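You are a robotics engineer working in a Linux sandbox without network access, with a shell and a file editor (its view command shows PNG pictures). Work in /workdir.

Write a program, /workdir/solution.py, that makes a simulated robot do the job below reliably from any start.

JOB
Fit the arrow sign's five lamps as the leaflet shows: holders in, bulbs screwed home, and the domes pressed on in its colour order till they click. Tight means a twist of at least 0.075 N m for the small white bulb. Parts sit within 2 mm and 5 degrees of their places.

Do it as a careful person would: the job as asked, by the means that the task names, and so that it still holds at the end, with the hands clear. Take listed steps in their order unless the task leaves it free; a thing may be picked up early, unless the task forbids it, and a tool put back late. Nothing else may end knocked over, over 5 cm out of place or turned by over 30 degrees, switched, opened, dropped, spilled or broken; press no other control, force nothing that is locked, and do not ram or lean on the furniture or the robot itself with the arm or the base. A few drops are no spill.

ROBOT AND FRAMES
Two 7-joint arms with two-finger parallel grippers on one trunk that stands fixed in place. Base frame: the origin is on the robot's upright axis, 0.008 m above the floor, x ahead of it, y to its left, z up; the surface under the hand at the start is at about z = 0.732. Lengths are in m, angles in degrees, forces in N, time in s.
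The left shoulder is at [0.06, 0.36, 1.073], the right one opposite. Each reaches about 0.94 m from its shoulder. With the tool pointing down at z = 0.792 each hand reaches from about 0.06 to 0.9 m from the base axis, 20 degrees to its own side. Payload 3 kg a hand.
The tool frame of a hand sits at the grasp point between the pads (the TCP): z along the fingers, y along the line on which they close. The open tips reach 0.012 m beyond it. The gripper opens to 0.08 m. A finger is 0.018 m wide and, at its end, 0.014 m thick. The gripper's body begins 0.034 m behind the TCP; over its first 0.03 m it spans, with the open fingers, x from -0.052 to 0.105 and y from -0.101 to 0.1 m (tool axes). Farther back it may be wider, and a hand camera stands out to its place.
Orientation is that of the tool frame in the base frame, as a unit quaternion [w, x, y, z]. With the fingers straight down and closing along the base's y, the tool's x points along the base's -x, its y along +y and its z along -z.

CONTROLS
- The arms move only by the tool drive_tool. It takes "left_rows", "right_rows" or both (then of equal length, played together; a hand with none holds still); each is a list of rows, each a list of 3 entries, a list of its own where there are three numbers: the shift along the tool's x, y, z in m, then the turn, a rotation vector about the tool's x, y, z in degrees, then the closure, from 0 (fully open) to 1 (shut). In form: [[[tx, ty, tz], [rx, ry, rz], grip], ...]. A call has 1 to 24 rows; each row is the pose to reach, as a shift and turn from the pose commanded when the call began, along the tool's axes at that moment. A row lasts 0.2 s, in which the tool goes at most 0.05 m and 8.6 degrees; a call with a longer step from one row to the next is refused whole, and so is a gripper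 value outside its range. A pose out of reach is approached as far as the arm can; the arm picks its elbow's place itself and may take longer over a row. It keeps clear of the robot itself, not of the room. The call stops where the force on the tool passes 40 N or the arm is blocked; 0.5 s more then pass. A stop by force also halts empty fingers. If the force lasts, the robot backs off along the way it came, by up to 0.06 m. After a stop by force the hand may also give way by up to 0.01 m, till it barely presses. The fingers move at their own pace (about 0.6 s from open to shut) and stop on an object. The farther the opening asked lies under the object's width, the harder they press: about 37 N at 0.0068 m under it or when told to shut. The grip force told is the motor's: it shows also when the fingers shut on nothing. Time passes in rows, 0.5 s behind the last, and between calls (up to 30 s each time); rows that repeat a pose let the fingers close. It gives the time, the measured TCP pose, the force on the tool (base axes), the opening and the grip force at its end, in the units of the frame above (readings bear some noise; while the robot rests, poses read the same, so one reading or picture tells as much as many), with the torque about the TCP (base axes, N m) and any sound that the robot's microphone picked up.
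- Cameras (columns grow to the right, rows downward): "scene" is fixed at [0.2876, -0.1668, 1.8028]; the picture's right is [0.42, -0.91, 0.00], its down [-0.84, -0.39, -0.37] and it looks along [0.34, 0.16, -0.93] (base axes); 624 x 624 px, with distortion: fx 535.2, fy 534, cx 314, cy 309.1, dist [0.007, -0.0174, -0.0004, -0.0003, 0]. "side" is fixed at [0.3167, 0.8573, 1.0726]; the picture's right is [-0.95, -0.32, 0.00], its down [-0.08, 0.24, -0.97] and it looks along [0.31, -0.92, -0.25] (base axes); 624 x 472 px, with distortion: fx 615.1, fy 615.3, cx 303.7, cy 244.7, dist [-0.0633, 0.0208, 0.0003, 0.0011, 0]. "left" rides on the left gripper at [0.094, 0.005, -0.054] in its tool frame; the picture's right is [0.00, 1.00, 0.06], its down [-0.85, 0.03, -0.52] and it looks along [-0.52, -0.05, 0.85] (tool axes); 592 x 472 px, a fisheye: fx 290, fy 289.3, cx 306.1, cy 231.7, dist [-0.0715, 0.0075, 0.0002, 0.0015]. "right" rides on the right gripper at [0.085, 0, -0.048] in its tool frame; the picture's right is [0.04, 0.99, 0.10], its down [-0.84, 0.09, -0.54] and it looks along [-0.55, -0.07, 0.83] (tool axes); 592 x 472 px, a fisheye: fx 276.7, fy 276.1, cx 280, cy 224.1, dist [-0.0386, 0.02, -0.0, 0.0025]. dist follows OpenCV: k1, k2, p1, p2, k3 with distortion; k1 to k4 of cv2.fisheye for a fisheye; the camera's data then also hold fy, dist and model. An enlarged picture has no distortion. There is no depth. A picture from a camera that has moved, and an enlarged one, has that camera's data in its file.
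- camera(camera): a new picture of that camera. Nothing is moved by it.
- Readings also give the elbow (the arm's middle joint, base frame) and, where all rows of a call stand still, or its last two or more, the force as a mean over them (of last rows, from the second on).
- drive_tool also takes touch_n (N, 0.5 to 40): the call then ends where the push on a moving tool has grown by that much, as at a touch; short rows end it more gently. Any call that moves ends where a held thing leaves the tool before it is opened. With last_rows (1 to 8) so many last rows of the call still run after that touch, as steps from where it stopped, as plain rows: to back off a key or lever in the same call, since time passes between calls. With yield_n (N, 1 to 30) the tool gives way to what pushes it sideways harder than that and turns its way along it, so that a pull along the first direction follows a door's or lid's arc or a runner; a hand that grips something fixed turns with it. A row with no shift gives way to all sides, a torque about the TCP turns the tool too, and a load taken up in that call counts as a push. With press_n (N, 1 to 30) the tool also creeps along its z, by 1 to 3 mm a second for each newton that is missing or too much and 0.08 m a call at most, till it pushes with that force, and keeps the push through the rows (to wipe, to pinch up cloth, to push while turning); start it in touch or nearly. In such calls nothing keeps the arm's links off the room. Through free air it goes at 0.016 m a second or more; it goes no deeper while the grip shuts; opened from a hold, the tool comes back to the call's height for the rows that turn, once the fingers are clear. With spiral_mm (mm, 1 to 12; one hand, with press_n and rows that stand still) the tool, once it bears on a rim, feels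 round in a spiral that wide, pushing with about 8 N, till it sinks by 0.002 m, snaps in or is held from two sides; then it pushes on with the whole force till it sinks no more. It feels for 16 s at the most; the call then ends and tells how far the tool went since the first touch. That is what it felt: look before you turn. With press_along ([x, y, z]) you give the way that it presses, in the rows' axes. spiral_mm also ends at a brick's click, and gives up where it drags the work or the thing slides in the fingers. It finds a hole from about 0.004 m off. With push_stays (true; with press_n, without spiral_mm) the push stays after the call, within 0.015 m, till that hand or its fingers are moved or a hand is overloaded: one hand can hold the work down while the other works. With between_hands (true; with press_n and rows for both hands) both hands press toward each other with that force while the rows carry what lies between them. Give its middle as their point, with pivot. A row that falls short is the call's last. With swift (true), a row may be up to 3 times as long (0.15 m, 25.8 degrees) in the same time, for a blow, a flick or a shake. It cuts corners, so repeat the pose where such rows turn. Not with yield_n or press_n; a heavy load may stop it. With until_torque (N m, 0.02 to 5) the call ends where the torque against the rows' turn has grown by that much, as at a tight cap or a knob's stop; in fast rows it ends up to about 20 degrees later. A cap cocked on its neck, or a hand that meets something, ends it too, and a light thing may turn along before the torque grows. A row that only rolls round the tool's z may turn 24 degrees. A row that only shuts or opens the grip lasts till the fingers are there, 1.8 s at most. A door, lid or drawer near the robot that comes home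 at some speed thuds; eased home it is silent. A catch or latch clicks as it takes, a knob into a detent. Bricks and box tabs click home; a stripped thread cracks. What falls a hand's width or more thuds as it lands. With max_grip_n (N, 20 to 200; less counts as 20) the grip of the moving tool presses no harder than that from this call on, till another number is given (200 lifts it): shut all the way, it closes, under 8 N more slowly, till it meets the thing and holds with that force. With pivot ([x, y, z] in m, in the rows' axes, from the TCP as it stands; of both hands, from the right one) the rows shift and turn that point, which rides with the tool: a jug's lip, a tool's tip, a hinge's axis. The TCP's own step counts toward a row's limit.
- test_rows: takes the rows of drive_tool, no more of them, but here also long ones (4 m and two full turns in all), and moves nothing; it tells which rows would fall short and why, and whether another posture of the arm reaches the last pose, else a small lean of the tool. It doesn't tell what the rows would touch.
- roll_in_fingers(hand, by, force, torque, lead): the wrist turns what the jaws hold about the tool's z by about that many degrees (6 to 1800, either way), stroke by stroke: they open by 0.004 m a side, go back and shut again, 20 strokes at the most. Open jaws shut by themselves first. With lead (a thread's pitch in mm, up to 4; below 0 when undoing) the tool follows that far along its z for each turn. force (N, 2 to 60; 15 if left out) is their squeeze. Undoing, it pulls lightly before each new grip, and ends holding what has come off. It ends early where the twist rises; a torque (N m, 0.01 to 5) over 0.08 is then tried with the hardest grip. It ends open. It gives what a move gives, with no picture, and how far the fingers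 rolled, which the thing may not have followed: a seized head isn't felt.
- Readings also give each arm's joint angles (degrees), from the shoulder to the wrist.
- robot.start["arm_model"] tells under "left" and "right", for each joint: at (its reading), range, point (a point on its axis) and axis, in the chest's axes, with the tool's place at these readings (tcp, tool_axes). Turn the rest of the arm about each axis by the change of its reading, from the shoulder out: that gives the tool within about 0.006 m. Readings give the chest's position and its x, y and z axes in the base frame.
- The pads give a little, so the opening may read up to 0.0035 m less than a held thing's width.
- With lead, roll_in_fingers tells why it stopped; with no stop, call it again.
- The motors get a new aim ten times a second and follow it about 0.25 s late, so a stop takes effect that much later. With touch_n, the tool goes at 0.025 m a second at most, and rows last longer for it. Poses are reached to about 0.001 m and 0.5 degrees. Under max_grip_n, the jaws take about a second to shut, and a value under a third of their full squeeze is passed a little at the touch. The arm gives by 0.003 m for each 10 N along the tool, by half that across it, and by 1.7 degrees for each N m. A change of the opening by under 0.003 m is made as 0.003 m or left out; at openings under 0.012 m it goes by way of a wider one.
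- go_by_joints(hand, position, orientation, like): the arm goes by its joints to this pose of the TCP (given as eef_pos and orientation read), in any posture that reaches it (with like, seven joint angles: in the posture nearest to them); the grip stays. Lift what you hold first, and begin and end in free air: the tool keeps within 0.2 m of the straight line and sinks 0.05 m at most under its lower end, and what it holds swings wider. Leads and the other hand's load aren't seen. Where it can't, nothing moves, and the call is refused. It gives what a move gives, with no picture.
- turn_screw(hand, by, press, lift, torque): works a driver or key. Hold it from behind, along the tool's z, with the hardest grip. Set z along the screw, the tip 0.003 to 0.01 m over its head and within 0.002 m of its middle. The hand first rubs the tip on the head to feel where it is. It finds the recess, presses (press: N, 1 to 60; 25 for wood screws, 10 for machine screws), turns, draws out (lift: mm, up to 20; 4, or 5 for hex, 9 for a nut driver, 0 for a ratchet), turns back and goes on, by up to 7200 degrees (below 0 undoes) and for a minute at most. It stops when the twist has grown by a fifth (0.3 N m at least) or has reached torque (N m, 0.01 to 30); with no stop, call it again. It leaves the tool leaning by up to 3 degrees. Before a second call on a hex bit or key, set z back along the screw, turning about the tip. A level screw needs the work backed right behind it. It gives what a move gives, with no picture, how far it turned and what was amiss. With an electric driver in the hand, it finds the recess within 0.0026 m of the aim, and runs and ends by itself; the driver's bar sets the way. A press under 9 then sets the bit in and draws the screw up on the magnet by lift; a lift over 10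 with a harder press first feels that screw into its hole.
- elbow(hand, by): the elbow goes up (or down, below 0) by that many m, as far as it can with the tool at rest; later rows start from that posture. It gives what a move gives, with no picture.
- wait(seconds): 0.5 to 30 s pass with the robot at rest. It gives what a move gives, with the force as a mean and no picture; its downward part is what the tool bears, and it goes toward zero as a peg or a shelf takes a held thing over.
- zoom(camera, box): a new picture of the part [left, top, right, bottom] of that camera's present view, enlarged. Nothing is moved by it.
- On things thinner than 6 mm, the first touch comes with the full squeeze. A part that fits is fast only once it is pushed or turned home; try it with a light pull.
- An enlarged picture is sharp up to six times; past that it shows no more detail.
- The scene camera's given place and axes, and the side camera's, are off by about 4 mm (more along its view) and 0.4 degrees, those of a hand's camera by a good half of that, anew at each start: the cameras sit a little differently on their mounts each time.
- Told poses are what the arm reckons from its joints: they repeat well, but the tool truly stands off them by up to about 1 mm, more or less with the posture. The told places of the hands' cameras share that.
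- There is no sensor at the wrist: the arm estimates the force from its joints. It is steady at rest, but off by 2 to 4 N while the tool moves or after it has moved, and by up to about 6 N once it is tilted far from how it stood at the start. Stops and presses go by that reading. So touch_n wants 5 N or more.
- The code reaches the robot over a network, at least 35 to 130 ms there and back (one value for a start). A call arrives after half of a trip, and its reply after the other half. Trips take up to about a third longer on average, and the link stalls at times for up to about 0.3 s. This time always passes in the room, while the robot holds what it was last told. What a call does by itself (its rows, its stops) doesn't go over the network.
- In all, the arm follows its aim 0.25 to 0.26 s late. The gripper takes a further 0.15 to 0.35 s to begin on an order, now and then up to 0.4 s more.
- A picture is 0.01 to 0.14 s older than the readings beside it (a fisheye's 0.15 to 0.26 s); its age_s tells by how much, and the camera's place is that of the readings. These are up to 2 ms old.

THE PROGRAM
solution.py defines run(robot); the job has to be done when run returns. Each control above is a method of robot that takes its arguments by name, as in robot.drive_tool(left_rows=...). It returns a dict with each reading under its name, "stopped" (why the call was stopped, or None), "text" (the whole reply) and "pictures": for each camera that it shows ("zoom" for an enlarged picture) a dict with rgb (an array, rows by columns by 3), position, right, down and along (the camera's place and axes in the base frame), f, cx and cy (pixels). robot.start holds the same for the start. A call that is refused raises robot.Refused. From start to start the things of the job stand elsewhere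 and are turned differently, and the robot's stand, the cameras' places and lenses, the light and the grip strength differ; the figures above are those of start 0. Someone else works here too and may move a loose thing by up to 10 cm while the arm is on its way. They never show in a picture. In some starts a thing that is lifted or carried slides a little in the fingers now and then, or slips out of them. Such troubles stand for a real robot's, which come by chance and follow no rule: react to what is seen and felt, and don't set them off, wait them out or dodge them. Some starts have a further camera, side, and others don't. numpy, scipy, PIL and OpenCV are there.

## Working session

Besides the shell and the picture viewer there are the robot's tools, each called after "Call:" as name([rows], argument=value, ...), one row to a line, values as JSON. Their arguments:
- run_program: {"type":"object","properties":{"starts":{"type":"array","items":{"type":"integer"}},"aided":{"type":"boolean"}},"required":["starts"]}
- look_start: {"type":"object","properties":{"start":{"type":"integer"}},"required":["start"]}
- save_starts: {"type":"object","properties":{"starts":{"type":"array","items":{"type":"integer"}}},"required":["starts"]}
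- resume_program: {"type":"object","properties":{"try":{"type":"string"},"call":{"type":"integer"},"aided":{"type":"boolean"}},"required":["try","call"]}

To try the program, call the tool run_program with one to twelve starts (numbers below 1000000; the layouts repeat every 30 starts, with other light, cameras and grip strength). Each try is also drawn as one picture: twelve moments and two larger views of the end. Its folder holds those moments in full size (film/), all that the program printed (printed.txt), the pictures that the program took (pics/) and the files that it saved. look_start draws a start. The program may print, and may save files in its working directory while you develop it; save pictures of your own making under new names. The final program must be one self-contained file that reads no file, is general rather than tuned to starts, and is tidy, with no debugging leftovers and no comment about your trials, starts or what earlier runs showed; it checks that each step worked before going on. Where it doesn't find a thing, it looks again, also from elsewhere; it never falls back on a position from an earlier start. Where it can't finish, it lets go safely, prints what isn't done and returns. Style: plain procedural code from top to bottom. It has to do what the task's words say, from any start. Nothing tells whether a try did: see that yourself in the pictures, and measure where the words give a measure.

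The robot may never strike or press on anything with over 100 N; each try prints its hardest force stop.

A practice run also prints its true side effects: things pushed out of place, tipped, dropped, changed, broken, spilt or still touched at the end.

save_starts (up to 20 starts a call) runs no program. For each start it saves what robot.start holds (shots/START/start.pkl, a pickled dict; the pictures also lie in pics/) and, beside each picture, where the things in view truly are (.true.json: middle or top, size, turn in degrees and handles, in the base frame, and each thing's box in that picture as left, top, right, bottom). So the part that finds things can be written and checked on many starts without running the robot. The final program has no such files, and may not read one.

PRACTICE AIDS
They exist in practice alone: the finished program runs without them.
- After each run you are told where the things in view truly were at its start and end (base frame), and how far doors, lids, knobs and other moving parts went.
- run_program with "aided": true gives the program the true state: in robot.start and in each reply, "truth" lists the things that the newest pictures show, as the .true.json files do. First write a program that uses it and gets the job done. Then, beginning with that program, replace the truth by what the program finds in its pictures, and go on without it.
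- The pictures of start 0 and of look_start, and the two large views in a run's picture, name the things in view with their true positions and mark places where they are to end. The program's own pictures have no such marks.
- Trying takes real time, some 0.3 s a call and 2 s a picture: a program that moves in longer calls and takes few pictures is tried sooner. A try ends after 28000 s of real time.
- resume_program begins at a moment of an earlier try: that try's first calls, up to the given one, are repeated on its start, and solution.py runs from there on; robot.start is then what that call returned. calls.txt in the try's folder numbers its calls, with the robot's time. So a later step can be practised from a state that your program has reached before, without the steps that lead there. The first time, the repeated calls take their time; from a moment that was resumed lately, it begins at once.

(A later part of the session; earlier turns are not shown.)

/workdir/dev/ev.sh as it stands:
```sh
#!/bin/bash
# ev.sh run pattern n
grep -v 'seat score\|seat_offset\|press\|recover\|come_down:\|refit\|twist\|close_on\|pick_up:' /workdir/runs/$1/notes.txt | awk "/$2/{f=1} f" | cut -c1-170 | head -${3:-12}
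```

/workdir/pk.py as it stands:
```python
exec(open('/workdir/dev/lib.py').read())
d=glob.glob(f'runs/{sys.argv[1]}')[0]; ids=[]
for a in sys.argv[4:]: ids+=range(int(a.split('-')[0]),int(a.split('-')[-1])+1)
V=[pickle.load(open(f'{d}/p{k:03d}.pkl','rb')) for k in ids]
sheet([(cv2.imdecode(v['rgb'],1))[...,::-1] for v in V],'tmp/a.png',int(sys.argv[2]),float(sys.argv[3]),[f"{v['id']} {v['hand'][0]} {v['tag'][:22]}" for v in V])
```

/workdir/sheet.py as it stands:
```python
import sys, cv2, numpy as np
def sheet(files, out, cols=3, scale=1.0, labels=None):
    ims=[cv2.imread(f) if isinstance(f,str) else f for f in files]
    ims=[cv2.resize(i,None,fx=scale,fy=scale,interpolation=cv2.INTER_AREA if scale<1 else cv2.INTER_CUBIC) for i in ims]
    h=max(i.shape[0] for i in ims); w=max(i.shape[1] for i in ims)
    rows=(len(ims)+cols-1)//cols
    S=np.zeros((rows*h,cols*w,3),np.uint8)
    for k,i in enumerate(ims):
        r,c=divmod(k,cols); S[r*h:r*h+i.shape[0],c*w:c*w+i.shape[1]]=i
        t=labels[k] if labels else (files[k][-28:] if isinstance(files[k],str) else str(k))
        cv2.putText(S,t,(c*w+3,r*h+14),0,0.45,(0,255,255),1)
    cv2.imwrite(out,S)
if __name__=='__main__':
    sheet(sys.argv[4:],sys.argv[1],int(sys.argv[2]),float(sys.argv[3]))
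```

```bash
cd /workdir && cat src/k_handle.py src/l_fit.py src/z_run.py
```

```text
# ---------------------------------------------------------------- picking up, passing over, setting down

IN_FINGERS = np.array([4 * MM, 0.7 * MM, 4 * MM, 1, 10, 12])
LEAST_MEETING_ANGLE = 78


def in_hand(hand):
    """The part that a hand holds, at its present pose."""
    part = rig["held"][hand]
    if opening(hand) < 6 * MM:
        raise RuntimeError(f"the {part['kind']} slipped from the {hand} hand")
    part["pose"] = measured(hand) @ part["grip"]
    return part


def close_on(hand, part, width):
    """Shut the jaws, which centre the part and square a holder's foot, and check that they hold it."""
    set_jaws(hand, 0, SQUEEZE[part["kind"]])
    if not 0.62 * width < opening(hand) < width + 4 * MM:
        held_width = opening(hand)
        set_jaws(hand, max(width, held_width) + 6 * MM)
        raise RuntimeError(f"the {hand} hand closed to {held_width / MM:.0f} mm on the {part['kind']}")
    grip = inverse(measured(hand)) @ part["pose"]
    centre = grip[:3, 3] - grip[:3, 2] * (grip[:3, 3] @ grip[:3, 2])
    if abs(grip[1, 2]) < 0.2:
        grip = shift(-Y * centre[1]) @ about(centre, swing(grip[:3, 2], grip[:3, 2] * [1, 0, 1])) @ grip
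    if part["kind"] == "holder" and abs(grip[1, 2]) < 0.2 and np.linalg.norm(centre - grip[:3, 3]) < 15 * MM:
        flat = max(np.r_[grip[:3, :2].T, -grip[:3, :2].T], key=lambda axis: axis[1])
        grip = about(centre, swing(flat, Y)) @ grip
    rig["held"][hand] = dict(part, grip=grip, seat=None)


def let_go(hand):
    set_jaws(hand, min(opening(hand) + 10 * MM, FULL_OPENING))
    rig["held"][hand] = None


def found_again(part, views):
    """The loose part as closer views show it, the last above all; None if it has gone."""
    ground = relief(middle_of(part), others(part))
    for lit, enough in ((views, 0.5), ([View(view, poor_light=True) for view in views], WELL_SEEN)):
        found = best_fit([part] + guesses(lit[-1], part["colour"], middle_of(part), ground), lit, ground, enough)
        if found and (support(found, lit[-1:], ground) or 1) > enough - 0.05:
            return found
    return None


def come_down(grip):
    """Bring the jaws down to a part, looking at it twice on the way. Returns the grip as it then is."""
    hand, part, views = grip["hand"], grip["part"], []
    stand_aside(OTHER[hand], grip["pose"][1, 3])
    for height, radius in ((0.115, 0.125), (0.06, 0.06)):
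        travel(hand, shift(Z * height) @ grip["pose"])
        views.append(look(hand, middle_of(part), radius))
        if len(views) == 1:
            refresh(views[0], but=part)
        found = found_again(part, views)
        if not found:
            bench["failed"].append(grip["pose"])
            forget(part)
            raise RuntimeError(f"the {part['colour']} {part['kind']} is not where it was")
        part.update(found)
        choose = choose_push if grip["use"] == "push" else choose_grip
        grip = choose(part, [hand], grip["fitters"], bench["parts"])
        if not grip:
            raise RuntimeError(f"no room for the {hand} hand at the {part['kind']}")
    bench["failed"].append(grip["pose"])
    forget(part)
    travel(hand, lifted(grip["pose"], 0.05))
    set_jaws(hand, grip["opening"])
    go(hand, grip["pose"], step=5 * MM, touch_n=8)
    return grip


def lifted(pose, distance):
    """The tool's pose, raised in the plane of its pads."""
    return shift(distance * unit(Z - pose[:3, 1] * pose[2, 1])) @ pose


def pick_up(grip):
    hand, clear = grip["hand"], lifted(grip["pose"], 0.03)
    close_on(hand, grip["part"], grip["width"])
    go(hand, clear, aloft(clear), step=0.02)
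    in_hand(hand)
    bench["failed"].pop()


def push_clear(push):
    move(push["hand"], push["end"], step=2 * MM, touch_n=8)
    go(push["hand"], lifted(rig["aim"][push["hand"]], 0.03), step=5 * MM)


def free_spot():
    """A place on the table before the jig that both hands reach, clear of the other parts and of earlier mishaps."""
    spots = apply(bench["jig"], [[x, y, 0] for x in np.arange(-0.4, 0.41, 0.02) for y in (-0.18, -0.23)])
    costs = np.linalg.norm(spots[:, :2] - [0.45, 0], axis=1)
    for part in bench["parts"]:
        costs += 10 * np.maximum(0.14 - np.linalg.norm((spots - middle_of(part))[:, :2], axis=1), 0)
    for pose in bench["failed"]:
        costs += 0.02 * (np.linalg.norm((spots - pose[:3, 3])[:, :2], axis=1) < 0.04)
    return np.r_[spots[costs.argmin(), :2], bench["table"]]


def resting_pose(hand):
    """The tool's pose that has its part on a free spot, as level as there is room for, and handy for either hand."""
    part, spot, options = in_hand(hand), free_spot(), []
    hanging, ground = dict(part, pose=tool_pose(spot, 0) @ part["grip"]), relief(spot, bench["parts"])
    tilt = turn_of(levelled(hanging) @ inverse(hanging["pose"]))
    for share, yaw in product((1, 0.5, 0), ALL_ROUND):
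        pose = shift(spot) @ turn(Z * yaw) @ turn(share * tilt) @ shift(-middle_of(hanging)) @ hanging["pose"]
        tool = settled(part["kind"], pose, ground) @ inverse(part["grip"])
        wrists = [wrist_cost(hand, tool)]
        if abs(pose[2, 2]) < 0.5:
            wrists += [wrist_cost(taker, tool_pose(spot, bearing(pose[:3, 2]))) for taker in HANDS]
        if reaches(hand, tool) and height_over(ground, body_of(hand, tool)).min() > 8 * MM:
            options.append(dict(pose=tool, cost=max(wrists) - 10 * share))
    if not options:
        raise RuntimeError(f"no room to put the {part['kind']} down")
    return cheapest(options)["pose"]


def set_down(hand):
    pose = resting_pose(hand)
    stand_aside(OTHER[hand], pose[1, 3])
    bench["failed"].append(pose)
    travel(hand, shift(Z * 0.03) @ pose)
    move(hand, pose, step=3 * MM, touch_n=6)
    bench["failed"].pop()
    bench["parts"].append(in_hand(hand))
    let_go(hand)
    go(hand, lifted(pose, 0.04), aloft(lifted(pose, 0.04)), step=0.02)


def refit_held(hand, views, ground):
    """See how the part now sits in the fingers: it may have slid along the pads or swung between them."""
    part, tool = in_hand(hand), measured(hand)
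    across, pivot = tool[:3, 1], apply(tool, 3 * MM * Z)
    offsets = np.concatenate([grid(9 * MM, 25) @ tool[:3, [0, 2, 1]].T + side * MM * across for side in (-0.8, 0, 0.8)])
    matches = [best_match([dict(part, pose=about(pivot, across * angle) @ part["pose"])], offsets, views, ground)
               for angle in range(-44, 45, 4)]
    starts = [part] + leading(matches, 6)
    fits = [fit(start, views, ground, IN_FINGERS, tool[:3, :3], (2.5, 2, 1.5, 1, 0.7, 0.5)) for start in starts]
    scores = [support(fitted, views, ground) or 0 for fitted in fits]
    if max(scores) < 0.4:
        raise RuntimeError(f"the {part['kind']} is not seen in the {hand} hand")
    part["grip"] = inverse(tool) @ fits[np.argmax(scores) if max(scores) > scores[0] + 0.03 else 0]["pose"]
    return in_hand(hand)


def meeting_pose(hand, angle):
    """A hand's pose for passing a part over, with this angle between the two hands."""
    return tool_pose([0.46, 0, bench["table"] + 0.07 + angle * MM], -90 * SIDE[hand], -X * SIDE[hand] * angle / 2)


def head_pose(part, near):
    """The pose of the tool that holds a part by its head and is turned least from a given one."""
    pose = turn(swing(near[:3, 2], -part["pose"][:3, 2])) @ near
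    pose[:3, 3] = apply(part["pose"], Z * HEAD[part["kind"]] * bench["size"])
    return pose


def head_width(part):
    return GRIPS[part["kind"], "upright"][0][2] * MM * bench["size"]


def reach_for_head(hand, part, slant=0.0):
    """Slide the open jaws over a part's head, along its axis or leaning toward the camera's side by a slant."""
    pose = head_pose(part, rig["aim"][hand]) @ turn(-Y * slant)
    set_jaws(hand, head_width(part) + 0.014)
    go(hand, pose @ shift(-Z * 0.04))
    go(hand, pose, step=4 * MM, touch_n=8)


def hand_over(giver):
    """The giver holds a part out by its foot, and the other hand takes it by its head."""
    taker, part = OTHER[giver], in_hand(giver)
    angle = max(angle_between(Z, -part["grip"][:3, 2]), LEAST_MEETING_ANGLE)
    rise(taker)
    stand_aside(taker, 0)
    travel(giver, meeting_pose(giver, angle))
    set_jaws(taker, head_width(part) + 0.03)
    pose = head_pose(in_hand(giver), meeting_pose(taker, angle))
    go(taker, shift(Y * SIDE[taker] * 0.1) @ pose @ shift(-Z * 0.06), pose @ shift(-Z * 0.05))
    middle = middle_of(in_hand(giver))
    part = refit_held(giver, [View(look(hand, middle, 0.06), poor_light=True) for hand in HANDS], relief(middle, []))
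    slant = max(LEAST_MEETING_ANGLE - angle_between(Z, -part["grip"][:3, 2]), 0)
    if slant > 9:
        raise RuntimeError(f"the {part['kind']} has swung too far in the {giver} hand")
    reach_for_head(taker, part, slant)
    close_on(taker, in_hand(giver), head_width(part))
    let_go(giver)
    away = rig["aim"][giver] @ shift(-Z * 0.05)
    go(giver, away, shift(Y * SIDE[giver] * 0.1) @ away, step=0.025)
    stand_aside(giver, 0)
    return taker


# ---------------------------------------------------------------- fitting the parts

# Heights of a part's foot over the sign's face: where it first can meet something, once it has entered, and at home.
ENTRY = {"holder": 6.3 * MM, "bulb": 20.3 * MM, "dome": 48 * MM}
ENTERED = {"holder": -5 * MM, "bulb": 14.3 * MM, "dome": 3.8 * MM}
HOME = {"holder": -9.3 * MM, "bulb": 7 * MM, "dome": 0.0}
THREAD_PITCH = 2.8
TIGHT = 0.11
WORKING_YAW = -12


def seat_pose(seat, height=0.0):
    return bench["sign"] @ shift((SEATS[seat] + Z * height) * bench["size"])


def fitters_of(seat):
    """The hands that reach a seat with the fingers straight down."""
    stretches = {hand: stretch(hand, tool_pose(seat_pose(seat, 0.015)[:3, 3], 0)) for hand in HANDS}
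    return [hand for hand in HANDS if stretches[hand] <= max(ARM_LENGTH - 0.025, min(stretches.values()))]


def seat_outline(view, seat, screens):
    """Points round a seat where light gives way to dark: at the face's edge and into the rings."""
    below = on_sign(-Z)
    lines = [outline(view, [], [(on_sign(SIGN_FACE), below, 1)], screens, 2 * MM)]
    for centre in SEATS[max(seat - 1, 0):seat + 2]:
        mouth, floor = on_sign(RING_MOUTH + centre), on_sign(RING_FLOOR + centre)
        lines.append(outline(view, [], [(mouth, below, 1)], screens, MM))
        on_floor = outline(view, [], [(floor, below, 1)], screens, MM)
        lines.append([values[covered(view, [mouth], on_floor[1], -2)] for values in on_floor])
    points, pixels, normals = (np.concatenate(values) for values in zip(*lines))
    near = np.linalg.norm(points - seat_pose(seat)[:3, 3], axis=1) < 0.085
    return points[near], pixels[near], normals[near]


def seat_offset(view, seat, axes, screens):
    """How far a view shows a seat from where it is thought to be, along the first two axes."""
    place = seat_pose(seat)[:3, 3]
    points, _, normals = seat_outline(view, seat, view["hands"] + screens)
    weights = 1 / (1 + np.sum((points - place) ** 2, axis=1) / 0.04 ** 2)
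    offsets = grid(7 * MM, 41) @ axes.T
    scores = edge_match(view, "face", place, project(view, points + offsets[:, None]), normals, weights)
    if scores.max() < 0.45:
        raise RuntimeError(f"seat {seat + 1} is not seen")
    moved = offsets[np.argmax(scores - 0.004 * np.linalg.norm(offsets, axis=1) / MM)] @ axes[:, :2]
    for span in (0.7 * MM, 0.5 * MM):
        there = points + axes[:, :2] @ moved
        planes, gaps, clear = find_edges(view, there, project(view, there), normals, span, mark(view, "face"))
        moved += solve(planes @ axes[:, :2], gaps, weights * clear / MM ** 2, span, moved, np.full(2, 3 * MM))
    note("seat score", scores.max(), len(points))
    return axes[:, :2] @ moved


def seated_parts():
    """The parts that are in their seats, posed as the sign now stands."""
    seated = [part for part in bench["parts"] if part["seat"] is not None]
    for part in seated:
        part["pose"] = seat_pose(part["seat"], HOME[part["kind"]])
    return seated


def seat_views(hand, seat, part):
    """Views of a part at a seat from both hands, tied to each other by what they show of the sign."""
    middle = (seat_pose(seat)[:3, 3] + middle_of(part)) / 2
    screens = [solid for thing in seated_parts() + [part] for solid in solids_of(thing)]
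    radius = max(0.07, np.linalg.norm(middle_of(part) - middle) + 0.04)
    own, second = look(hand, middle, radius), look(OTHER[hand], middle, radius)
    bench["sign"] = shift(seat_offset(own, seat, np.eye(3), screens)) @ bench["sign"]
    second["told"] = shift(-seat_offset(second, seat, eye(second)[:3, :3], screens)) @ second["told"]
    return [own, second]


def take_posts(hand, seat, pose):
    """Bring a hand to a pose over a seat, and the other hand's camera to where it sees the seat from the side."""
    watcher, place = OTHER[hand], seat_pose(seat)[:3, 3]
    if np.linalg.norm((pose - rig["aim"][hand])[:2, 3]) < 0.025:
        go(hand, pose)
    else:
        stand_aside(watcher, place[1])
        travel(hand, pose)
    post = viewpoint(watcher, place, -52 * SIDE[watcher], 0.38, 0.17)
    if np.linalg.norm((post - rig["aim"][watcher])[:3, 3]) > 0.015:
        travel(watcher, post)


def over_seat(hand, seat, height):
    """The tool's pose that holds its part upright over a seat, square to it, with the foot at a height."""
    part = in_hand(hand)
    turns = range(0, 360, 90 if part["kind"] == "holder" else 1)
    poses = [seat_pose(seat, height) @ turn(Z * yaw) @ inverse(part["grip"]) for yaw in turns]
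    near = np.linalg.norm((poses[0] - rig["aim"][hand])[:2, 3]) < 0.02
    wanted = rig["aim"][hand] if near else tool_pose([0, 0, 0], WORKING_YAW * SIDE[hand])
    return max(poses, key=lambda pose: pose[:3, 1] @ wanted[:3, 1])


def line_up(hand, seat):
    """Hold the part just over its seat, and correct its place by what both cameras show."""
    height = ENTRY[in_hand(hand)["kind"]] + 0.02
    place = seat_pose(seat)[:3, 3]
    take_posts(hand, seat, over_seat(hand, seat, height))
    for _ in range(3):
        part = refit_held(hand, seat_views(hand, seat, in_hand(hand)), relief(place, seated_parts()))
        if angle_between(-Z, part["grip"][:3, 2]) > 12 or part["grip"][2, 3] > HEAD[part["kind"]] + 7 * MM:
            raise RuntimeError(f"the {part['kind']} sits askew in the {hand} hand")
        error = np.linalg.norm((part["pose"] - seat_pose(seat))[:2, 3])
        if error < 2.5 * MM and angle_between(Z, part["pose"][:3, 2]) < 4:
            return
        go(hand, over_seat(hand, seat, height))


def foot_height(hand):
    return (in_hand(hand)["pose"] - bench["sign"])[2, 3] / bench["size"]


def press(hand, force, rows, **options):
    """Push straight down."""
    drive(hand, [rig["aim"][hand]] * rows, press_n=force, press_along=(-rig["aim"][hand][2, :3]).tolist(), **options)


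def put_in(hand, seat):
    """Lower the part into its seat, feeling round for the opening if it lands on the rim."""
    kind = in_hand(hand)["kind"]
    for spiral in (2, 2, 3):
        line_up(hand, seat)
        rig["clicks"] = 0
        go(hand, over_seat(hand, seat, ENTRY[kind] + 3 * MM), step=0.01)
        lag = (rig["aim"][hand] - measured(hand))[:3, 3] * [1, 1, 0]
        move(hand, *(shift(0.6 * lag) @ over_seat(hand, seat, height) for height in (ENTRY[kind], HOME[kind] - 2 * MM)),
             step=1.5 * MM, touch_n=6)
        if foot_height(hand) > ENTERED[kind]:
            press(hand, 10, 10, spiral_mm=spiral)
        note("entered " + kind, foot_height(hand) / MM, lag / MM)
        if foot_height(hand) < ENTERED[kind]:
            part, rig["held"][hand] = dict(in_hand(hand), seat=seat, hand=hand, fast=False, checks=0), None
            bench["parts"].append(part)
            return part
        go(hand, shift(Z * 0.01) @ rig["aim"][hand], step=5 * MM)
    raise RuntimeError(f"the {kind} does not go into its seat")


def twist(hand, by, **options):
    """Roll what is between the jaws, following its thread. Returns the robot's report."""
    reply = call("roll_in_fingers", hand=hand, by=by, force=15, lead=np.sign(by) * THREAD_PITCH * bench["size"], **options)
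    rig["aim"][hand] = measured(hand)
    rig["closure"][hand] = float(np.clip(1 - opening(hand) / FULL_OPENING, 0, 1))
    return reply["text"]


def press_holder(hand, part):
    press(hand, 20, 6)
    part["fast"] = True
    let_go(hand)


def screw_bulb(hand, part):
    """Start the thread with a turn about the seat's axis, then centre the hand and roll the bulb tight."""
    head = seat_pose(part["seat"], HOME["bulb"] + HEAD["bulb"] + 3.5 * MM)[:3, 3]
    drive(hand, [about(head, -Z * angle) @ rig["aim"][hand] for angle in range(0, 71, 7)], press_n=5, until_torque=TIGHT)
    let_go(hand)
    go(hand, tool_pose(head, yaw_and_lean(rig["aim"][hand])[0]))
    part["fast"] = any("rose to the torque" in twist(hand, 900, torque=TIGHT) for _ in range(2))


def press_dome(hand, part):
    for force in (20, 25, 30):
        press(hand, force, 8)
        part["fast"] = rig["clicks"] > 0
        if part["fast"]:
            break
    let_go(hand)


def seen_in_seat(part):
    """The part as both cameras show it in its seat, with the hand lifted off it."""
    hand, seat = part["hand"], part["seat"]
    above = tool_pose(seat_pose(seat, HOME[part["kind"]] + HEAD[part["kind"]] + 0.06)[:3, 3], WORKING_YAW * SIDE[hand])
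    go(hand, at_least(rig["aim"][hand], above[2, 3]), step=0.015)
    take_posts(hand, seat, above)
    views = seat_views(hand, seat, part)
    ground = relief(middle_of(part), [other for other in seated_parts() if other is not part])
    raised = best_match([part], np.outer(np.arange(-2, 12, 0.3), Z * MM), views, ground)[1] or part
    seen = fit(raised, views, ground, np.array([MM, MM, 2 * MM, 3, 3, 3]), spans=(2, 1.5, 1, 0.7, 0.5))
    note("seated", part["kind"], (middle_of(seen) - middle_of(part)) / MM, angle_between(Z, seen["pose"][:3, 2]), support(seen, views, ground), _true(part))
    if (support(seen, views, ground) or 0) < 0.4:
        forget(part)
        raise RuntimeError(f"the {part['kind']} has left its seat")
    return seen


def check_seated(part):
    seen = seen_in_seat(part)
    home = middle_of(seen)[2] - middle_of(part)[2] < 1.5 * MM and angle_between(Z, seen["pose"][:3, 2]) < 4.5
    part["checks"] += 1
    if not (home and part["fast"]):
        if part["checks"] < 3:
            raise RuntimeError(f"the {part['kind']} is not home yet")
        bench["doubts"].append(f"the {part['kind']} of lamp {part['seat'] + 1} does not seem to be home")


def part_in_seat(colour, seat):
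    """The part of the colour that has been put into a seat, or has dropped straight into it; or None."""
    for part in loose_parts():
        foot = apply(inverse(seat_pose(seat, ENTERED[part["kind"]])), part["pose"][:3, 3])
        upright = angle_between(Z, part["pose"][:3, 2]) < 12
        if part["colour"] == colour and upright and np.linalg.norm(foot[:2]) < 4 * MM and foot[2] < 2 * MM:
            part.update(seat=seat, hand=fitters_of(seat)[0], fast=False, checks=0)
            rig["clicks"] = 0
    return next((part for part in seated_parts() if (part["colour"], part["seat"]) == (colour, seat)), None)


def take_again(part):
    """Grip a part that is not home in its seat. A bulb is first undone by a turn, as its thread may be crossed."""
    hand, seen = part["hand"], seen_in_seat(part)
    reach_for_head(hand, dict(seen, pose=levelled(seen)))
    if part["kind"] == "bulb":
        twist(hand, -360)
        let_go(hand)
        go(hand, tool_pose(head_pose(seen, rig["aim"][hand])[:3, 3], WORKING_YAW * SIDE[hand]))
    set_jaws(hand, 0, SQUEEZE[part["kind"]])


# ---------------------------------------------------------------- the job

def take(colour, seat):
    """Get a part of the colour by its head into a hand that reaches the seat. Returns that hand."""
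    for _ in range(8):
        look_for_lost()
        grip = next_grip(colour, fitters_of(seat))
        if not grip:
            bench["searches"] += 1
            if bench["searches"] > 6:
                raise LookupError(f"no {colour} {KINDS[colour]} is found where a hand can take it")
            look_everywhere(bench["searches"])
            continue
        grip = come_down(grip)
        if grip["use"] == "push":
            push_clear(grip)
            continue
        pick_up(grip)
        if grip["use"] != "carry":
            return grip["hand"] if grip["use"] == "head" else hand_over(grip["hand"])
        set_down(grip["hand"])
    raise RuntimeError(f"no good grip on a {colour} {KINDS[colour]}")


def recover():
    """After a mishap: lift both hands clear, note what has slipped out, and put down what is still held."""
    for hand in sorted(HANDS, key=lambda name: rig["held"][name] is not None):
        here = rig["aim"][hand] = measured(hand)
        if rig["held"][hand] and opening(hand) < 6 * MM:
            rig["held"][hand] = None
            bench["lost"].append(here[:3, 3])
        if not rig["held"][hand] and rig["closure"][hand] == 1:
            let_go(hand)
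        if here[2, 3] < bench["table"] + 0.27:
            back = here @ shift(-Z * 0.04)
            move(hand, back, aloft(back), step=0.01)
    for hand in HANDS:
        if rig["held"][hand]:
            set_down(hand)


def fit_part(colour, seat):
    """Fit one part. After a mishap, go on from wherever the part then is."""
    fasten = {"holder": press_holder, "bulb": screw_bulb, "dome": press_dome}[KINDS[colour]]
    for attempt in range(12):
        try:
            if attempt:
                recover()
                look_for_lost()
                look_on_sign()
            part = part_in_seat(colour, seat)
            if part:
                take_again(part)
            else:
                part = put_in(take(colour, seat), seat)
            fasten(part["hand"], part)
            check_seated(part)
            return
        except (RuntimeError, rig["robot"].Refused) as mishap:
            print(f"Lamp {seat + 1}: {mishap}")
    raise LookupError(f"the {KINDS[colour]} of lamp {seat + 1} could not be fitted")


def withdraw():
    """Put down anything that is still held and take both hands clear."""
    try:
        recover()
        for hand in sorted(HANDS, key=lambda name: -SIDE[name] * rig["aim"][name][1, 3]):
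            stand_aside(hand, 0)
    except (RuntimeError, rig["robot"].Refused) as mishap:
        print("While withdrawing:", mishap)


def run(robot):
    set_up(robot)
    to_do = [f"{kind} {seat + 1}" for kind in SHAPES for seat in range(5)]
    try:
        survey()
        bench["needed"] = ["black"] * 5 + ["white"] * 5 + read_leaflet()
        for step, colour in enumerate(bench["needed"]):
            fit_part(colour, step % 5)
            to_do.pop(0)
    except (LookupError, RuntimeError, robot.Refused) as reason:
        bench["doubts"].append(f"{reason}; still to fit: {', '.join(to_do)}")
    if "table" in bench:
        withdraw()
    print("Not done: " + "; ".join(bench["doubts"]) if bench["doubts"] else "All five lamps are fitted.")
```

```bash
cd /workdir && for s in 1 14 22; do echo "=== $s"; cat runs/027_start$s/printed.txt | tail -25 | cut -c1-160; done; ls runs/027_start14 | head -20; cat dev/lib.py dev/t15.py dev/log.py
```

```text
=== 1
Lamp 1: the holder slipped from the left hand
Lamp 2: the holder slipped from the right hand
Lamp 5: the holder slipped from the right hand
Lamp 1: the bulb slipped from the right hand
Lamp 2: the white bulb is not where it was
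Lamp 2: the bulb slipped from the right hand
Lamp 2: the white bulb is not where it was
Lamp 3: the bulb slipped from the left hand
Lamp 5: no room for the right hand at the bulb
Not done: no white bulb is found where a hand can take it; still to fit: bulb 5, dome 1, dome 2, dome 3, dome 4, dome 5
=== 14
Lamp 1: the holder slipped from the right hand
Lamp 3: the holder slipped from the right hand
Lamp 3: the holder does not go into its seat
Lamp 3: the holder does not go into its seat
Lamp 3: the holder does not go into its seat
Lamp 3: the holder does not go into its seat
Lamp 3: the holder does not go into its seat
Lamp 3: the left hand closed to 0 mm on the holder
Lamp 3: the holder does not go into its seat
Lamp 3: the holder does not go into its seat
Lamp 3: the holder does not go into its seat
Lamp 3: the holder does not go into its seat
Lamp 3: the holder does not go into its seat
Not done: the holder of lamp 3 could not be fitted; still to fit: holder 3, holder 4, holder 5, bulb 1, bulb 2, bulb 3, bulb 4, bulb 5, dome 1, dome 2, dome 3, 
=== 22
Lamp 1: the black holder is not where it was
Lamp 3: the holder slipped from the left hand
Lamp 4: the holder slipped from the right hand
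Lamp 1: the bulb slipped from the left hand
Lamp 1: the left hand stopped: stopped in row 3 (left hand): the force on the tool passed its limit at 58 N (the readings are from after the stop); the commande
Lamp 1: the left hand stopped: stopped in row 2 (left hand): the force on the tool passed its limit at 56 N (the readings are from after the stop); the commande
Lamp 1: the bulb sits askew in the left hand
Lamp 1: the bulb is not seen in the left hand
Lamp 1: the left hand stopped: stopped in row 3 (left hand): the force on the tool passed its limit at 46 N (the readings are from after the stop); the commande
Lamp 1: the left hand stopped: stopped in row 4 (left hand): the force on the tool passed its limit at 61 N (the readings are from after the stop); the commande
Lamp 1: the left hand stopped: stopped in row 3 (left hand): the force on the tool passed its limit at 49 N (the readings are from after the stop); the commande
Lamp 1: the left hand stopped: stopped in row 3 (left hand): the force on the tool passed its limit at 57 N (the readings are from after the stop); the commande
Lamp 1: the left hand stopped: stopped in row 3 (left hand): the force on the tool passed its limit at 48 N (the readings are from after the stop); the commande
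Lamp 1: the left hand stopped: stopped in row 3 (left hand): the force on the tool passed its limit at 52 N (the readings are from after the stop); the commande
Lamp 1: the left hand stopped: stopped in row 3 (left hand): the force on the tool passed its limit at 50 N (the readings are from after the stop); the commande
Not done: the bulb of lamp 1 could not be fitted; still to fit: bulb 1, bulb 2, bulb 3, bulb 4, bulb 5, dome 1, dome 2, dome 3, dome 4, dome 5
calls.txt
film
film.png
moves.txt
notes.txt
p000.pkl
p001.pkl
p002.pkl
p003.pkl
p004.pkl
p005.pkl
p006.pkl
p007.pkl
p008.pkl
p009.pkl
p010.pkl
p011.pkl
p012.pkl
p013.pkl
p014.pkl
import sys,glob,pickle,json,os
sys.path.insert(0,'/workdir')
from sheet import sheet
exec(''.join(open(f).read() for f in sorted(glob.glob('/workdir/src/*.py'))))
class FakeRobot: pass
def load_views(d):
    V=[]
    for f in sorted(glob.glob(d+'/p*.pkl')):
        v=View(pickle.load(open(f,'rb')))
        if v['rgb'].ndim<3: v['rgb']=cv2.imdecode(v['rgb'],1)
        V.append(v)
    return V
def load(d):
    r=FakeRobot(); r.start=pickle.load(open(d+'/start.pk','rb')); set_up(r)
    return r.start,load_views(d)
def draw(view,pts,col=(0,255,255),im=None,k=1):
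    if im is None: im=cv2.resize(view['rgb'][...,::-1],None,fx=k,fy=k,interpolation=cv2.INTER_CUBIC)
    for p in project(view,pts):
        if abs(p).max()<5000: cv2.circle(im,tuple(np.round(((p+.5)*k-.5)*8).astype(int)),6,col,-1,cv2.LINE_AA,3)
    return im
np.set_printoptions(precision=2,suppress=True,linewidth=200)
def truth_of(st,V):
    T=list(st['truth'])
    return [t for t in T if 'shirt' not in t['name']]
def crop(v,p,g,size=260):
    pts,px,nn,w=part_outline(v,p,g); c=project(v,middle_of(p)); k=size/(1.5*length_of(p['kind'])*v['f']/apply(inverse(eye(v)),middle_of(p))[2])
    M=np.array([[k,0,size/2-k*c[0]],[0,k,size/2-k*c[1]]]); im=cv2.warpAffine(v['rgb'][...,::-1].copy(),M,(size,size),flags=cv2.INTER_CUBIC)
    for q,n,ww in zip(px,nn,w):
        e=edge_match(v,p['colour'],middle_of(p),q[None,None],n[None],np.ones(1))[0]
        cv2.circle(im,tuple(np.int32(8*(M@np.r_[q,1]))),7,(0,255,0) if e>.7 else (0,255,255) if e>.3 else (0,0,255),-1,cv2.LINE_AA,3)
    if len(px): cv2.putText(im,f"{v.get('id')}: {edge_match(v,p['colour'],middle_of(p),px[None],nn,w)[0]:.2f} n{len(w)}",(40,14),0,.5,(255,255,255))
    return im
def hand_solids(view): return placed(view["tool"], both_fingers(PAD + FINGER, view["opening"]) + PALM)
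def at(d,k):
    """view k of run d with bench/rig state restored"""
    d=glob.glob(f'/workdir/runs/{d}')[0]
    if rig.get('dir')!=d:
        r=FakeRobot(); r.start=pickle.load(open(d+'/start.pk','rb')); set_up(r); rig['dir']=d
    v=View(pickle.load(open(f'{d}/p{k:03d}.pkl','rb'))); v['rgb']=cv2.imdecode(v['rgb'],1)
    b,rig['held'],v['tools']=pickle.loads(v['bench']); bench.clear(); bench.update(b); rig['mount_error']=v['err']; rig['aim']=dict(v['tools'])
    return v
def note(*a): pass
# discover_on_sign on logged pairs, and the grip
exec(open('/workdir/dev/lib.py').read())
import time
from multiprocessing import Pool
WELL_SEEN=0.5
def one(a):
    d,k,cols=a.split(':'); k=int(k); out=[]
    V=[at(d,k+1),at(d,k)][::-1]
    bench['parts']=[p for p in bench['parts'] if p['seat'] is not None or not over_sign(middle_of(p))]
    m=min(SEATS[[1,4]],key=lambda m:np.linalg.norm(project(V[0],on_sign(m))-300))
    P=on_sign(m+MM*np.array(list(product(np.arange(-3,3)*36.75,(-18,18),[20]))))
    for col in cols.split(','):
        n=len(bench['parts']); t0=time.time(); discover_on_sign(V,col,P)
        for p in bench['parts'][n:]:
            t=min([t for t in V[0]['truth'] if p['kind'] in t['name']],key=lambda t:np.linalg.norm(middle_of(p)-t['centre']))
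            t1=time.time(); g=choose_grip(p,HANDS,HANDS,bench['parts'])
            out.append(f"{a} {col} {support(p,V,relief(middle_of(p),others(p))):.2f} {(middle_of(p)-t['centre'])/MM} {angle_between(Z,p['pose'][:3,2]):.0f}/{t['tilt']} {t1-t0:.0f}s {time.time()-t1:.0f}s "+(f"{g['use']} {g['cost']:.1f} {apply(inverse(p['pose']),g['pose'][:3,3])/MM} {yaw_and_lean(g['pose'])[1]} skew {g['pose'][:3,1]@p['pose'][:3,2]:.2f}" if g else 'NO GRIP'))
    return '\n'.join(out) or f'{a} nothing'
cv2.setNumThreads(1)
with Pool(2) as p:
    for r in p.imap(one,sys.argv[1:]): print(r)
import pickle, time, sys
_mv = make_view
_n = [0, 0]
def make_view(hand, picture):
    v = _mv(hand, picture)
    f = sys._getframe(1); names = []
    while f is not None and f.f_code.co_name != 'run' and len(names) < 3:
        if f.f_code.co_name not in ('look', 'wrapped'): names.append(f.f_code.co_name)
        f = f.f_back
    v['id'] = _n[0]
    pickle.dump(dict(v, rgb=cv2.imencode('.png', v['rgb'])[1], cam=hand, tag='<'.join(names), truth=rig.get('truth'), call=_n[1], err=dict(rig['mount_error']), bench=pickle.dumps((bench, rig['held'], {h: measured(h) for h in HANDS}))), open(f'p{_n[0]:03d}.pkl', 'wb'))
    _n[0] += 1
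    return v
_call = call
def call(control, **a):
    r = _call(control, **a); _n[1] += 1
    if 'truth' in r: rig['truth'] = r['truth']
    if 'left_eef_pos' in r:
        h = a.get('hand') or ('left' if 'left_rows' in a else 'right')
        ex = [l for l in r['text'].split('\n') if not l.startswith(('time_s', 'left_', 'right_', 'chest', 'left joints allow', 'right joints allow'))]
        o = {k: (np.round(v, 2).tolist() if not isinstance(v, str) else v) for k, v in a.items() if not k.endswith('rows') and k != 'hand'}
        rig['last']=h
        with open('moves.txt', 'a') as f:
            print(f"[{_n[1]}] t={r['time_s']} {h[0]} {o or ''} p={r[h+'_eef_pos']} F={r[h+'_contact_force']} w={r[h+'_width']} g={r[h+'_finger_force']} q={[round(a) for a in r[h+'_joint angles']]}", *ex, file=f)
    return r
np.set_printoptions(precision=1, suppress=True, linewidth=200)
_t0 = time.time()
def note(*a):
    a = [round(float(x), 2) if isinstance(x, (float, np.floating)) else x for x in a]
    for n in ('moves.txt', 'notes.txt'):
        with open(n, 'a') as f: print(f'#{_n[1]} p{_n[0]}', *a, file=f)
def _true(part):
    T = [t for t in rig.get('truth') or [] if part['kind'] in t['name']]
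    if not T: return ''
    t = min(T, key=lambda t: np.linalg.norm(middle_of(part) - t['centre']))
    return f"err {(middle_of(part) - t['centre']) / MM} tilt {angle_between(Z, part['pose'][:3, 2]):.0f}/{t['tilt']}"
def _wrap(name, before=None, after=None):
    f = globals()[name]
    def wrapped(*a, **k):
        if before: note(name, *before(*a, **k))
        try: r = f(*a, **k)
        except Exception as e:
            if not getattr(e, 'noted', 0): e.noted = 1; note('!!', name, repr(e))
            raise
        if after: note(name + ':', *after(r, *a, **k))
        return r
    globals()[name] = wrapped
_g = lambda g: (g['hand'], g['part']['colour'], g['use'], g['cost'], 'at', g['pose'][:3, 3] / MM, 'w', g.get('width', 0) / MM, g['opening'] / MM, 'yaw', *yaw_and_lean(g['pose']))
_wrap('come_down', _g, lambda r, g: _g(r))
_wrap('pick_up', None, lambda r, g: ('got', opening(g['hand']) / MM))
_wrap('push_clear', None, lambda r, g: ((rig['aim'][g['hand']] - g['pose'])[:3, 3] / MM,))
_wrap('close_on', lambda h, p, w: (_true(p),))
_wrap('refit_held', lambda h, *a: (rig['held'][h]['grip'][:3, 3] / MM, 57.3 * rig['held'][h]['grip'][:3, 2]), lambda r, h, v, g: (r['grip'][:3, 3] / MM, 57.3 * r['grip'][:3, 2], _true(r), *[support(r, [w], g) for w in v]))
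_wrap('seat_offset', None, lambda r, *a: (r / MM,))
def _save(c, s):
    pickle.dump((bench, {k: v for k, v in rig.items() if k != 'robot'}), open(f'state{_n[1]:04d}.pk', 'wb'))
    return '=======', c, s, 'real', round(time.time() - _t0), 'sim', rig['reply']['time_s']
_wrap('fit_part', _save)
_wrap('survey', lambda: (pickle.dump(rig['robot'].start, open('start.pk', 'wb')),), lambda r: (len(bench['parts']), 'size', 100 * bench['size'], bench['sign'][:3, 3] / MM, [t['centre'] for t in rig['robot'].start.get('truth', []) if 'sign' in t['name']]))
_wrap('calibrate', None, lambda r, *a: (r, *[np.r_[e[:3, 3] / MM, turn_of(e)] for e in rig['mount_error'].values()]))
_wrap('read_leaflet', None, lambda r: (r, bench['leaflet'] / MM))
_wrap('forget', lambda p: (sys._getframe(2).f_code.co_name, p['colour'], middle_of(p) / MM, _true(p)))
for _k in ('set_down', 'hand_over', 'recover', 'look_everywhere', 'look_on_sign'): _wrap(_k, lambda *a: a)
for _k in ('line_up', 'put_in', 'press_holder', 'screw_bulb', 'press_dome', 'check_seated', 'take', 'take_again'): _wrap(_k)
_x = lambda t: [l for l in t.split('\n') if not l.startswith(('time_s', 'left_', 'right_', 'chest', 'left joints allow', 'right joints allow'))]
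_wrap('press', lambda h, *a, **k: (*a, k, measured(h)[:3, 3] / MM), lambda r, h, *a, **k: (measured(h)[:3, 3] / MM, *_x(rig['reply']['text'])))
_wrap('twist', lambda h, *a, **k: (measured(h)[:3, 3] / MM,), lambda r, h, *a, **k: (measured(h)[:3, 3] / MM, *_x(r)))

_wrap('discover_on_sign', None, lambda r, v, c, p: [(c, middle_of(q) / MM, _true(q), round(support(q, v, relief(middle_of(q), others(q))) or 0, 2)) for q in loose_parts() if over_sign(middle_of(q))])
```

```bash
cd /workdir && python3 dev/stats.py '027*' | cut -c1-220 | head -40
```

```text
seat score             n=526 [0.48 0.7  0.84 0.93 0.98] | 027_start4 #158 p49 | 027_start5 #801 p174
seat offset            n=526 [0.   0.2  0.67 1.83 4.62] | 027_start11 #85 p29 | 027_start2 #225 p65
holder dz              n= 43 [-0.8 -0.7 -0.4 -0.2  0.1] | 027_start2 #140 p45 | 027_start13 #330 p83
holder dxy             n= 43 [0.   0.2  0.32 0.51 0.67] | 027_start22 #196 p55 | 027_start11 #281 p75
holder tilt            n= 43 [0.08 0.45 0.76 1.13 1.36] | 027_start2 #65 p26 | 027_start5 #113 p38
holder sup             n= 43 [0.66 0.68 0.72 0.76 0.79] | 027_start22 #139 p44 | 027_start5 #113 p38
holder entered         n= 62 [-9.88 -9.34  5.69 19.98 20.15] | 027_start14 #110 p36 | 027_start14 #306 p88
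bulb dz                n= 35 [-1.1  -0.26  0.1   5.06  6.3 ] | 027_start2 #497 p115 | 027_start1 #443 p114
bulb dxy               n= 35 [0.   0.1  0.22 0.37 0.6 ] | 027_start11 #537 p125 | 027_start5 #608 p129
bulb tilt              n= 35 [0.04 0.14 0.49 0.84 1.18] | 027_start13 #617 p139 | 027_start13 #733 p160
bulb sup               n= 35 [0.77 0.79 0.83 0.87 0.88] | 027_start1 #704 p170 | 027_start11 #375 p95
bulb entered           n= 24 [11.04 11.43 11.87 13.28 33.46] | 027_start4 #420 p111 | 027_start22 #290 p73
dome dz                n= 31 [-1.1 -0.5  0.2  1.1  1.7] | 027_start5 #801 p174 | 027_start13 #851 p194
dome dxy               n= 31 [0.22 0.28 0.61 1.58 1.96] | 027_start11 #713 p170 | 027_start13 #930 p211
dome tilt              n= 31 [0.14 0.64 1.26 1.99 2.35] | 027_start4 #680 p166 | 027_start5 #801 p174
dome sup               n= 31 [0.68 0.79 0.84 0.88 0.9 ] | 027_start2 #591 p138 | 027_start4 #828 p206
dome entered           n= 19 [0.83 1.15 1.35 1.74 1.78] | 027_start2 #646 p149 | 027_start2 #560 p130
rolled                 n= 35 [-360.  -165.   577.   765.2  843. ] | 027_start13 #427 p103 | 027_start1 #700 p168
held sup               n=197 [0.31 0.59 0.78 0.85 0.94] | 027_start22 #448 p98 | 027_start5 #168 p50
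held tilt              n=197 [ 0.   0.2  0.9  2.3 39.5] | 027_start1 #236 p68 | 027_start22 #448 p98
real                   n= 94 [  96.   154.7  655.5 1632.2 1891. ] | 027_start22 #43 p20 | 027_start13 #906 p205
spirals 46
027_start14 #56 p22 !! DROP right black travel [606.7 -38.7 866.5]
027_start14 #60 p22 !! line_up RuntimeError('the holder slipped from the right hand')
027_start14 #128 p40 !! DROP right black travel [ 592.1 -179.9  836.8]
027_start14 #132 p40 !! line_up RuntimeError('the holder slipped from the right hand')
027_start14 #210 p62 !! put_in RuntimeError('the holder does not go into its seat')
027_start14 #262 p76 !! put_in RuntimeError('the holder does not go into its seat')
027_start14 #314 p90 !! put_in RuntimeError('the holder does not go into its seat')
027_start14 #374 p108 !! put_in RuntimeError('the holder does not go into its seat')
027_start14 #426 p122 !! put_in RuntimeError('the holder does not go into its seat')
027_start14 #455 p130 !! close_on RuntimeError('the left hand closed to 0 mm on the holder')
027_start14 #502 p144 !! put_in RuntimeError('the holder does not go into its seat')
027_start14 #553 p158 !! put_in RuntimeError('the holder does not go into its seat')
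027_start14 #606 p172 !! put_in RuntimeError('the holder does not go into its seat')
027_start14 #662 p188 !! put_in RuntimeError('the holder does not go into its seat')
027_start14 #715 p202 !! put_in RuntimeError('the holder does not go into its seat')
027_start14 #715 p202 !! fit_part LookupError('the holder of lamp 3 could not be fitted')
027_start22 #47 p22 !! come_down RuntimeError('the black holder is not where it was')
027_start22 #108 p37 !! DROP left black pick_up [540.4 303.7 805.8]
```

```bash
cd /workdir && dev/ev.sh 027_start14 '#128' 16; echo; dev/ev.sh 027_start22 'DROP left white' 30; echo; dev/ev.sh 027_start1 'no room' 14; python3 pk.py 027_start14 4 0.55 40 41 42 43
```

```text
#128 p40 !! DROP right black travel [ 592.1 -179.9  836.8]
#132 p40 !! line_up RuntimeError('the holder slipped from the right hand')
#146 p44 look_on_sign
#150 p46 discover_on_sign:
#154 p48 discover_on_sign:
#154 p48 come_down left black carry 5.02 at [826.5  46.  775.4] w 19.57 30.57 yaw -28.89 [ -9.7 -17.5   0. ]
#158 p50 forget come_down black [828.9  46.5 761.3] err [-0.1  0.5  0.3] tilt 0/0
#163 p50 set_down left
#175 p52 come_down left black head 0.0 at [428.7  -4.9 767.6] w 19.57 30.57 yaw -89.96 [-0.1 -0.1  0. ]
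#179 p54 forget come_down black [429.   -5.6 752.8] err [-0.  -0.6 -0.2] tilt 0/0
#192 p56 entered holder 19.59 [0. 0. 0.]
#199 p58 entered holder 19.57 [0. 0. 0.]
#209 p62 entered holder 19.83 [0. 0. 0.]
#210 p62 !! put_in RuntimeError('the holder does not go into its seat')
#212 p62 set_down left
#221 p64 look_on_sign

#285 p73 !! DROP left white put_in [646.6 226.7 826. ]
#290 p73 entered bulb 33.46 [-1.3  0.4 -0. ]
#291 p73 !! line_up RuntimeError('the bulb slipped from the left hand')
#297 p74 look_on_sign
#297 p74 come_down left white carry 4.61 at [768.  119.4 760.4] w 23.69 34.69 yaw -77.53 [ 0.  0. -0.]
#301 p76 forget come_down white [764.4 125.8 756.8] err [-0.6  0.8  0.8] tilt 90/90
#306 p76 set_down left
#311 p76 come_down right white foot 2.04 at [446.8   2.  755.3] w 12.83 23.83 yaw 4.67 [-0.   0.1  0. ]
#316 p78 forget come_down white [463.6   2.9 748.7] err [ 0.6 -0.1  0.7] tilt 90/90
#321 p78 hand_over right
#341 p82 !! line_up RuntimeError('the left hand stopped: stopped in row 3 (left hand): the force on the tool passed its limit at 58 N (the readings are from after the sto
#343 p82 set_down left
#349 p82 look_on_sign
#349 p82 come_down left white head 0.0 at [462.    2.3 768.3] w 20.73 31.73 yaw -89.98 [ 0.3  0.3 -0. ]
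#353 p84 forget come_down white [462.3  13.7 748.6] err [-0.7  0.7  0.6] tilt 90/90
#358 p84 set_down left
#363 p84 come_down right white foot 1.31 at [478.1   2.6 751.6] w 12.83 23.83 yaw -179.77 [-0.   0.1  0. ]
#370 p86 forget come_down white [463.2   1.9 748.7] err [ 0.2 -0.1  0.7] tilt 90/90
#375 p86 hand_over right
#393 p90 !! line_up RuntimeError('the left hand stopped: stopped in row 2 (left hand): the force on the tool passed its limit at 56 N (the readings are from after the sto
#395 p90 set_down left
#403 p90 look_on_sign
#403 p90 come_down left white head 0.0 at [462.6   2.2 769.9] w 20.73 31.73 yaw -90.39 [-0.2  0.1  0. ]
#407 p92 forget come_down white [459.8  -2.3 748.7] err [-0.2  0.7  0.7] tilt 90/90
#412 p92 set_down left
#417 p92 come_down right white foot 1.3 at [478.2   2.9 751.9] w 12.83 23.83 yaw 179.77 [ 0.   0.1 -0. ]
#422 p94 forget come_down white [463.7   2.3 748.6] err [ 0.7 -0.7  0.6] tilt 90/90
#427 p94 hand_over right
#448 p98 !! line_up RuntimeError('the bulb sits askew in the left hand')
#450 p98 set_down left

#708 p171 !! come_down RuntimeError('no room for the right hand at the bulb')
#710 p171 look_on_sign
#710 p171 look_everywhere 1
#735 p183 look_on_sign
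#735 p183 look_everywhere 2
#761 p195 look_on_sign
#761 p195 look_everywhere 3
#787 p207 look_on_sign
#787 p207 look_everywhere 4
#811 p219 look_on_sign
#811 p219 look_everywhere 5
#839 p231 look_on_sign
#839 p231 look_everywhere 6
#863 p243 look_on_sign
```

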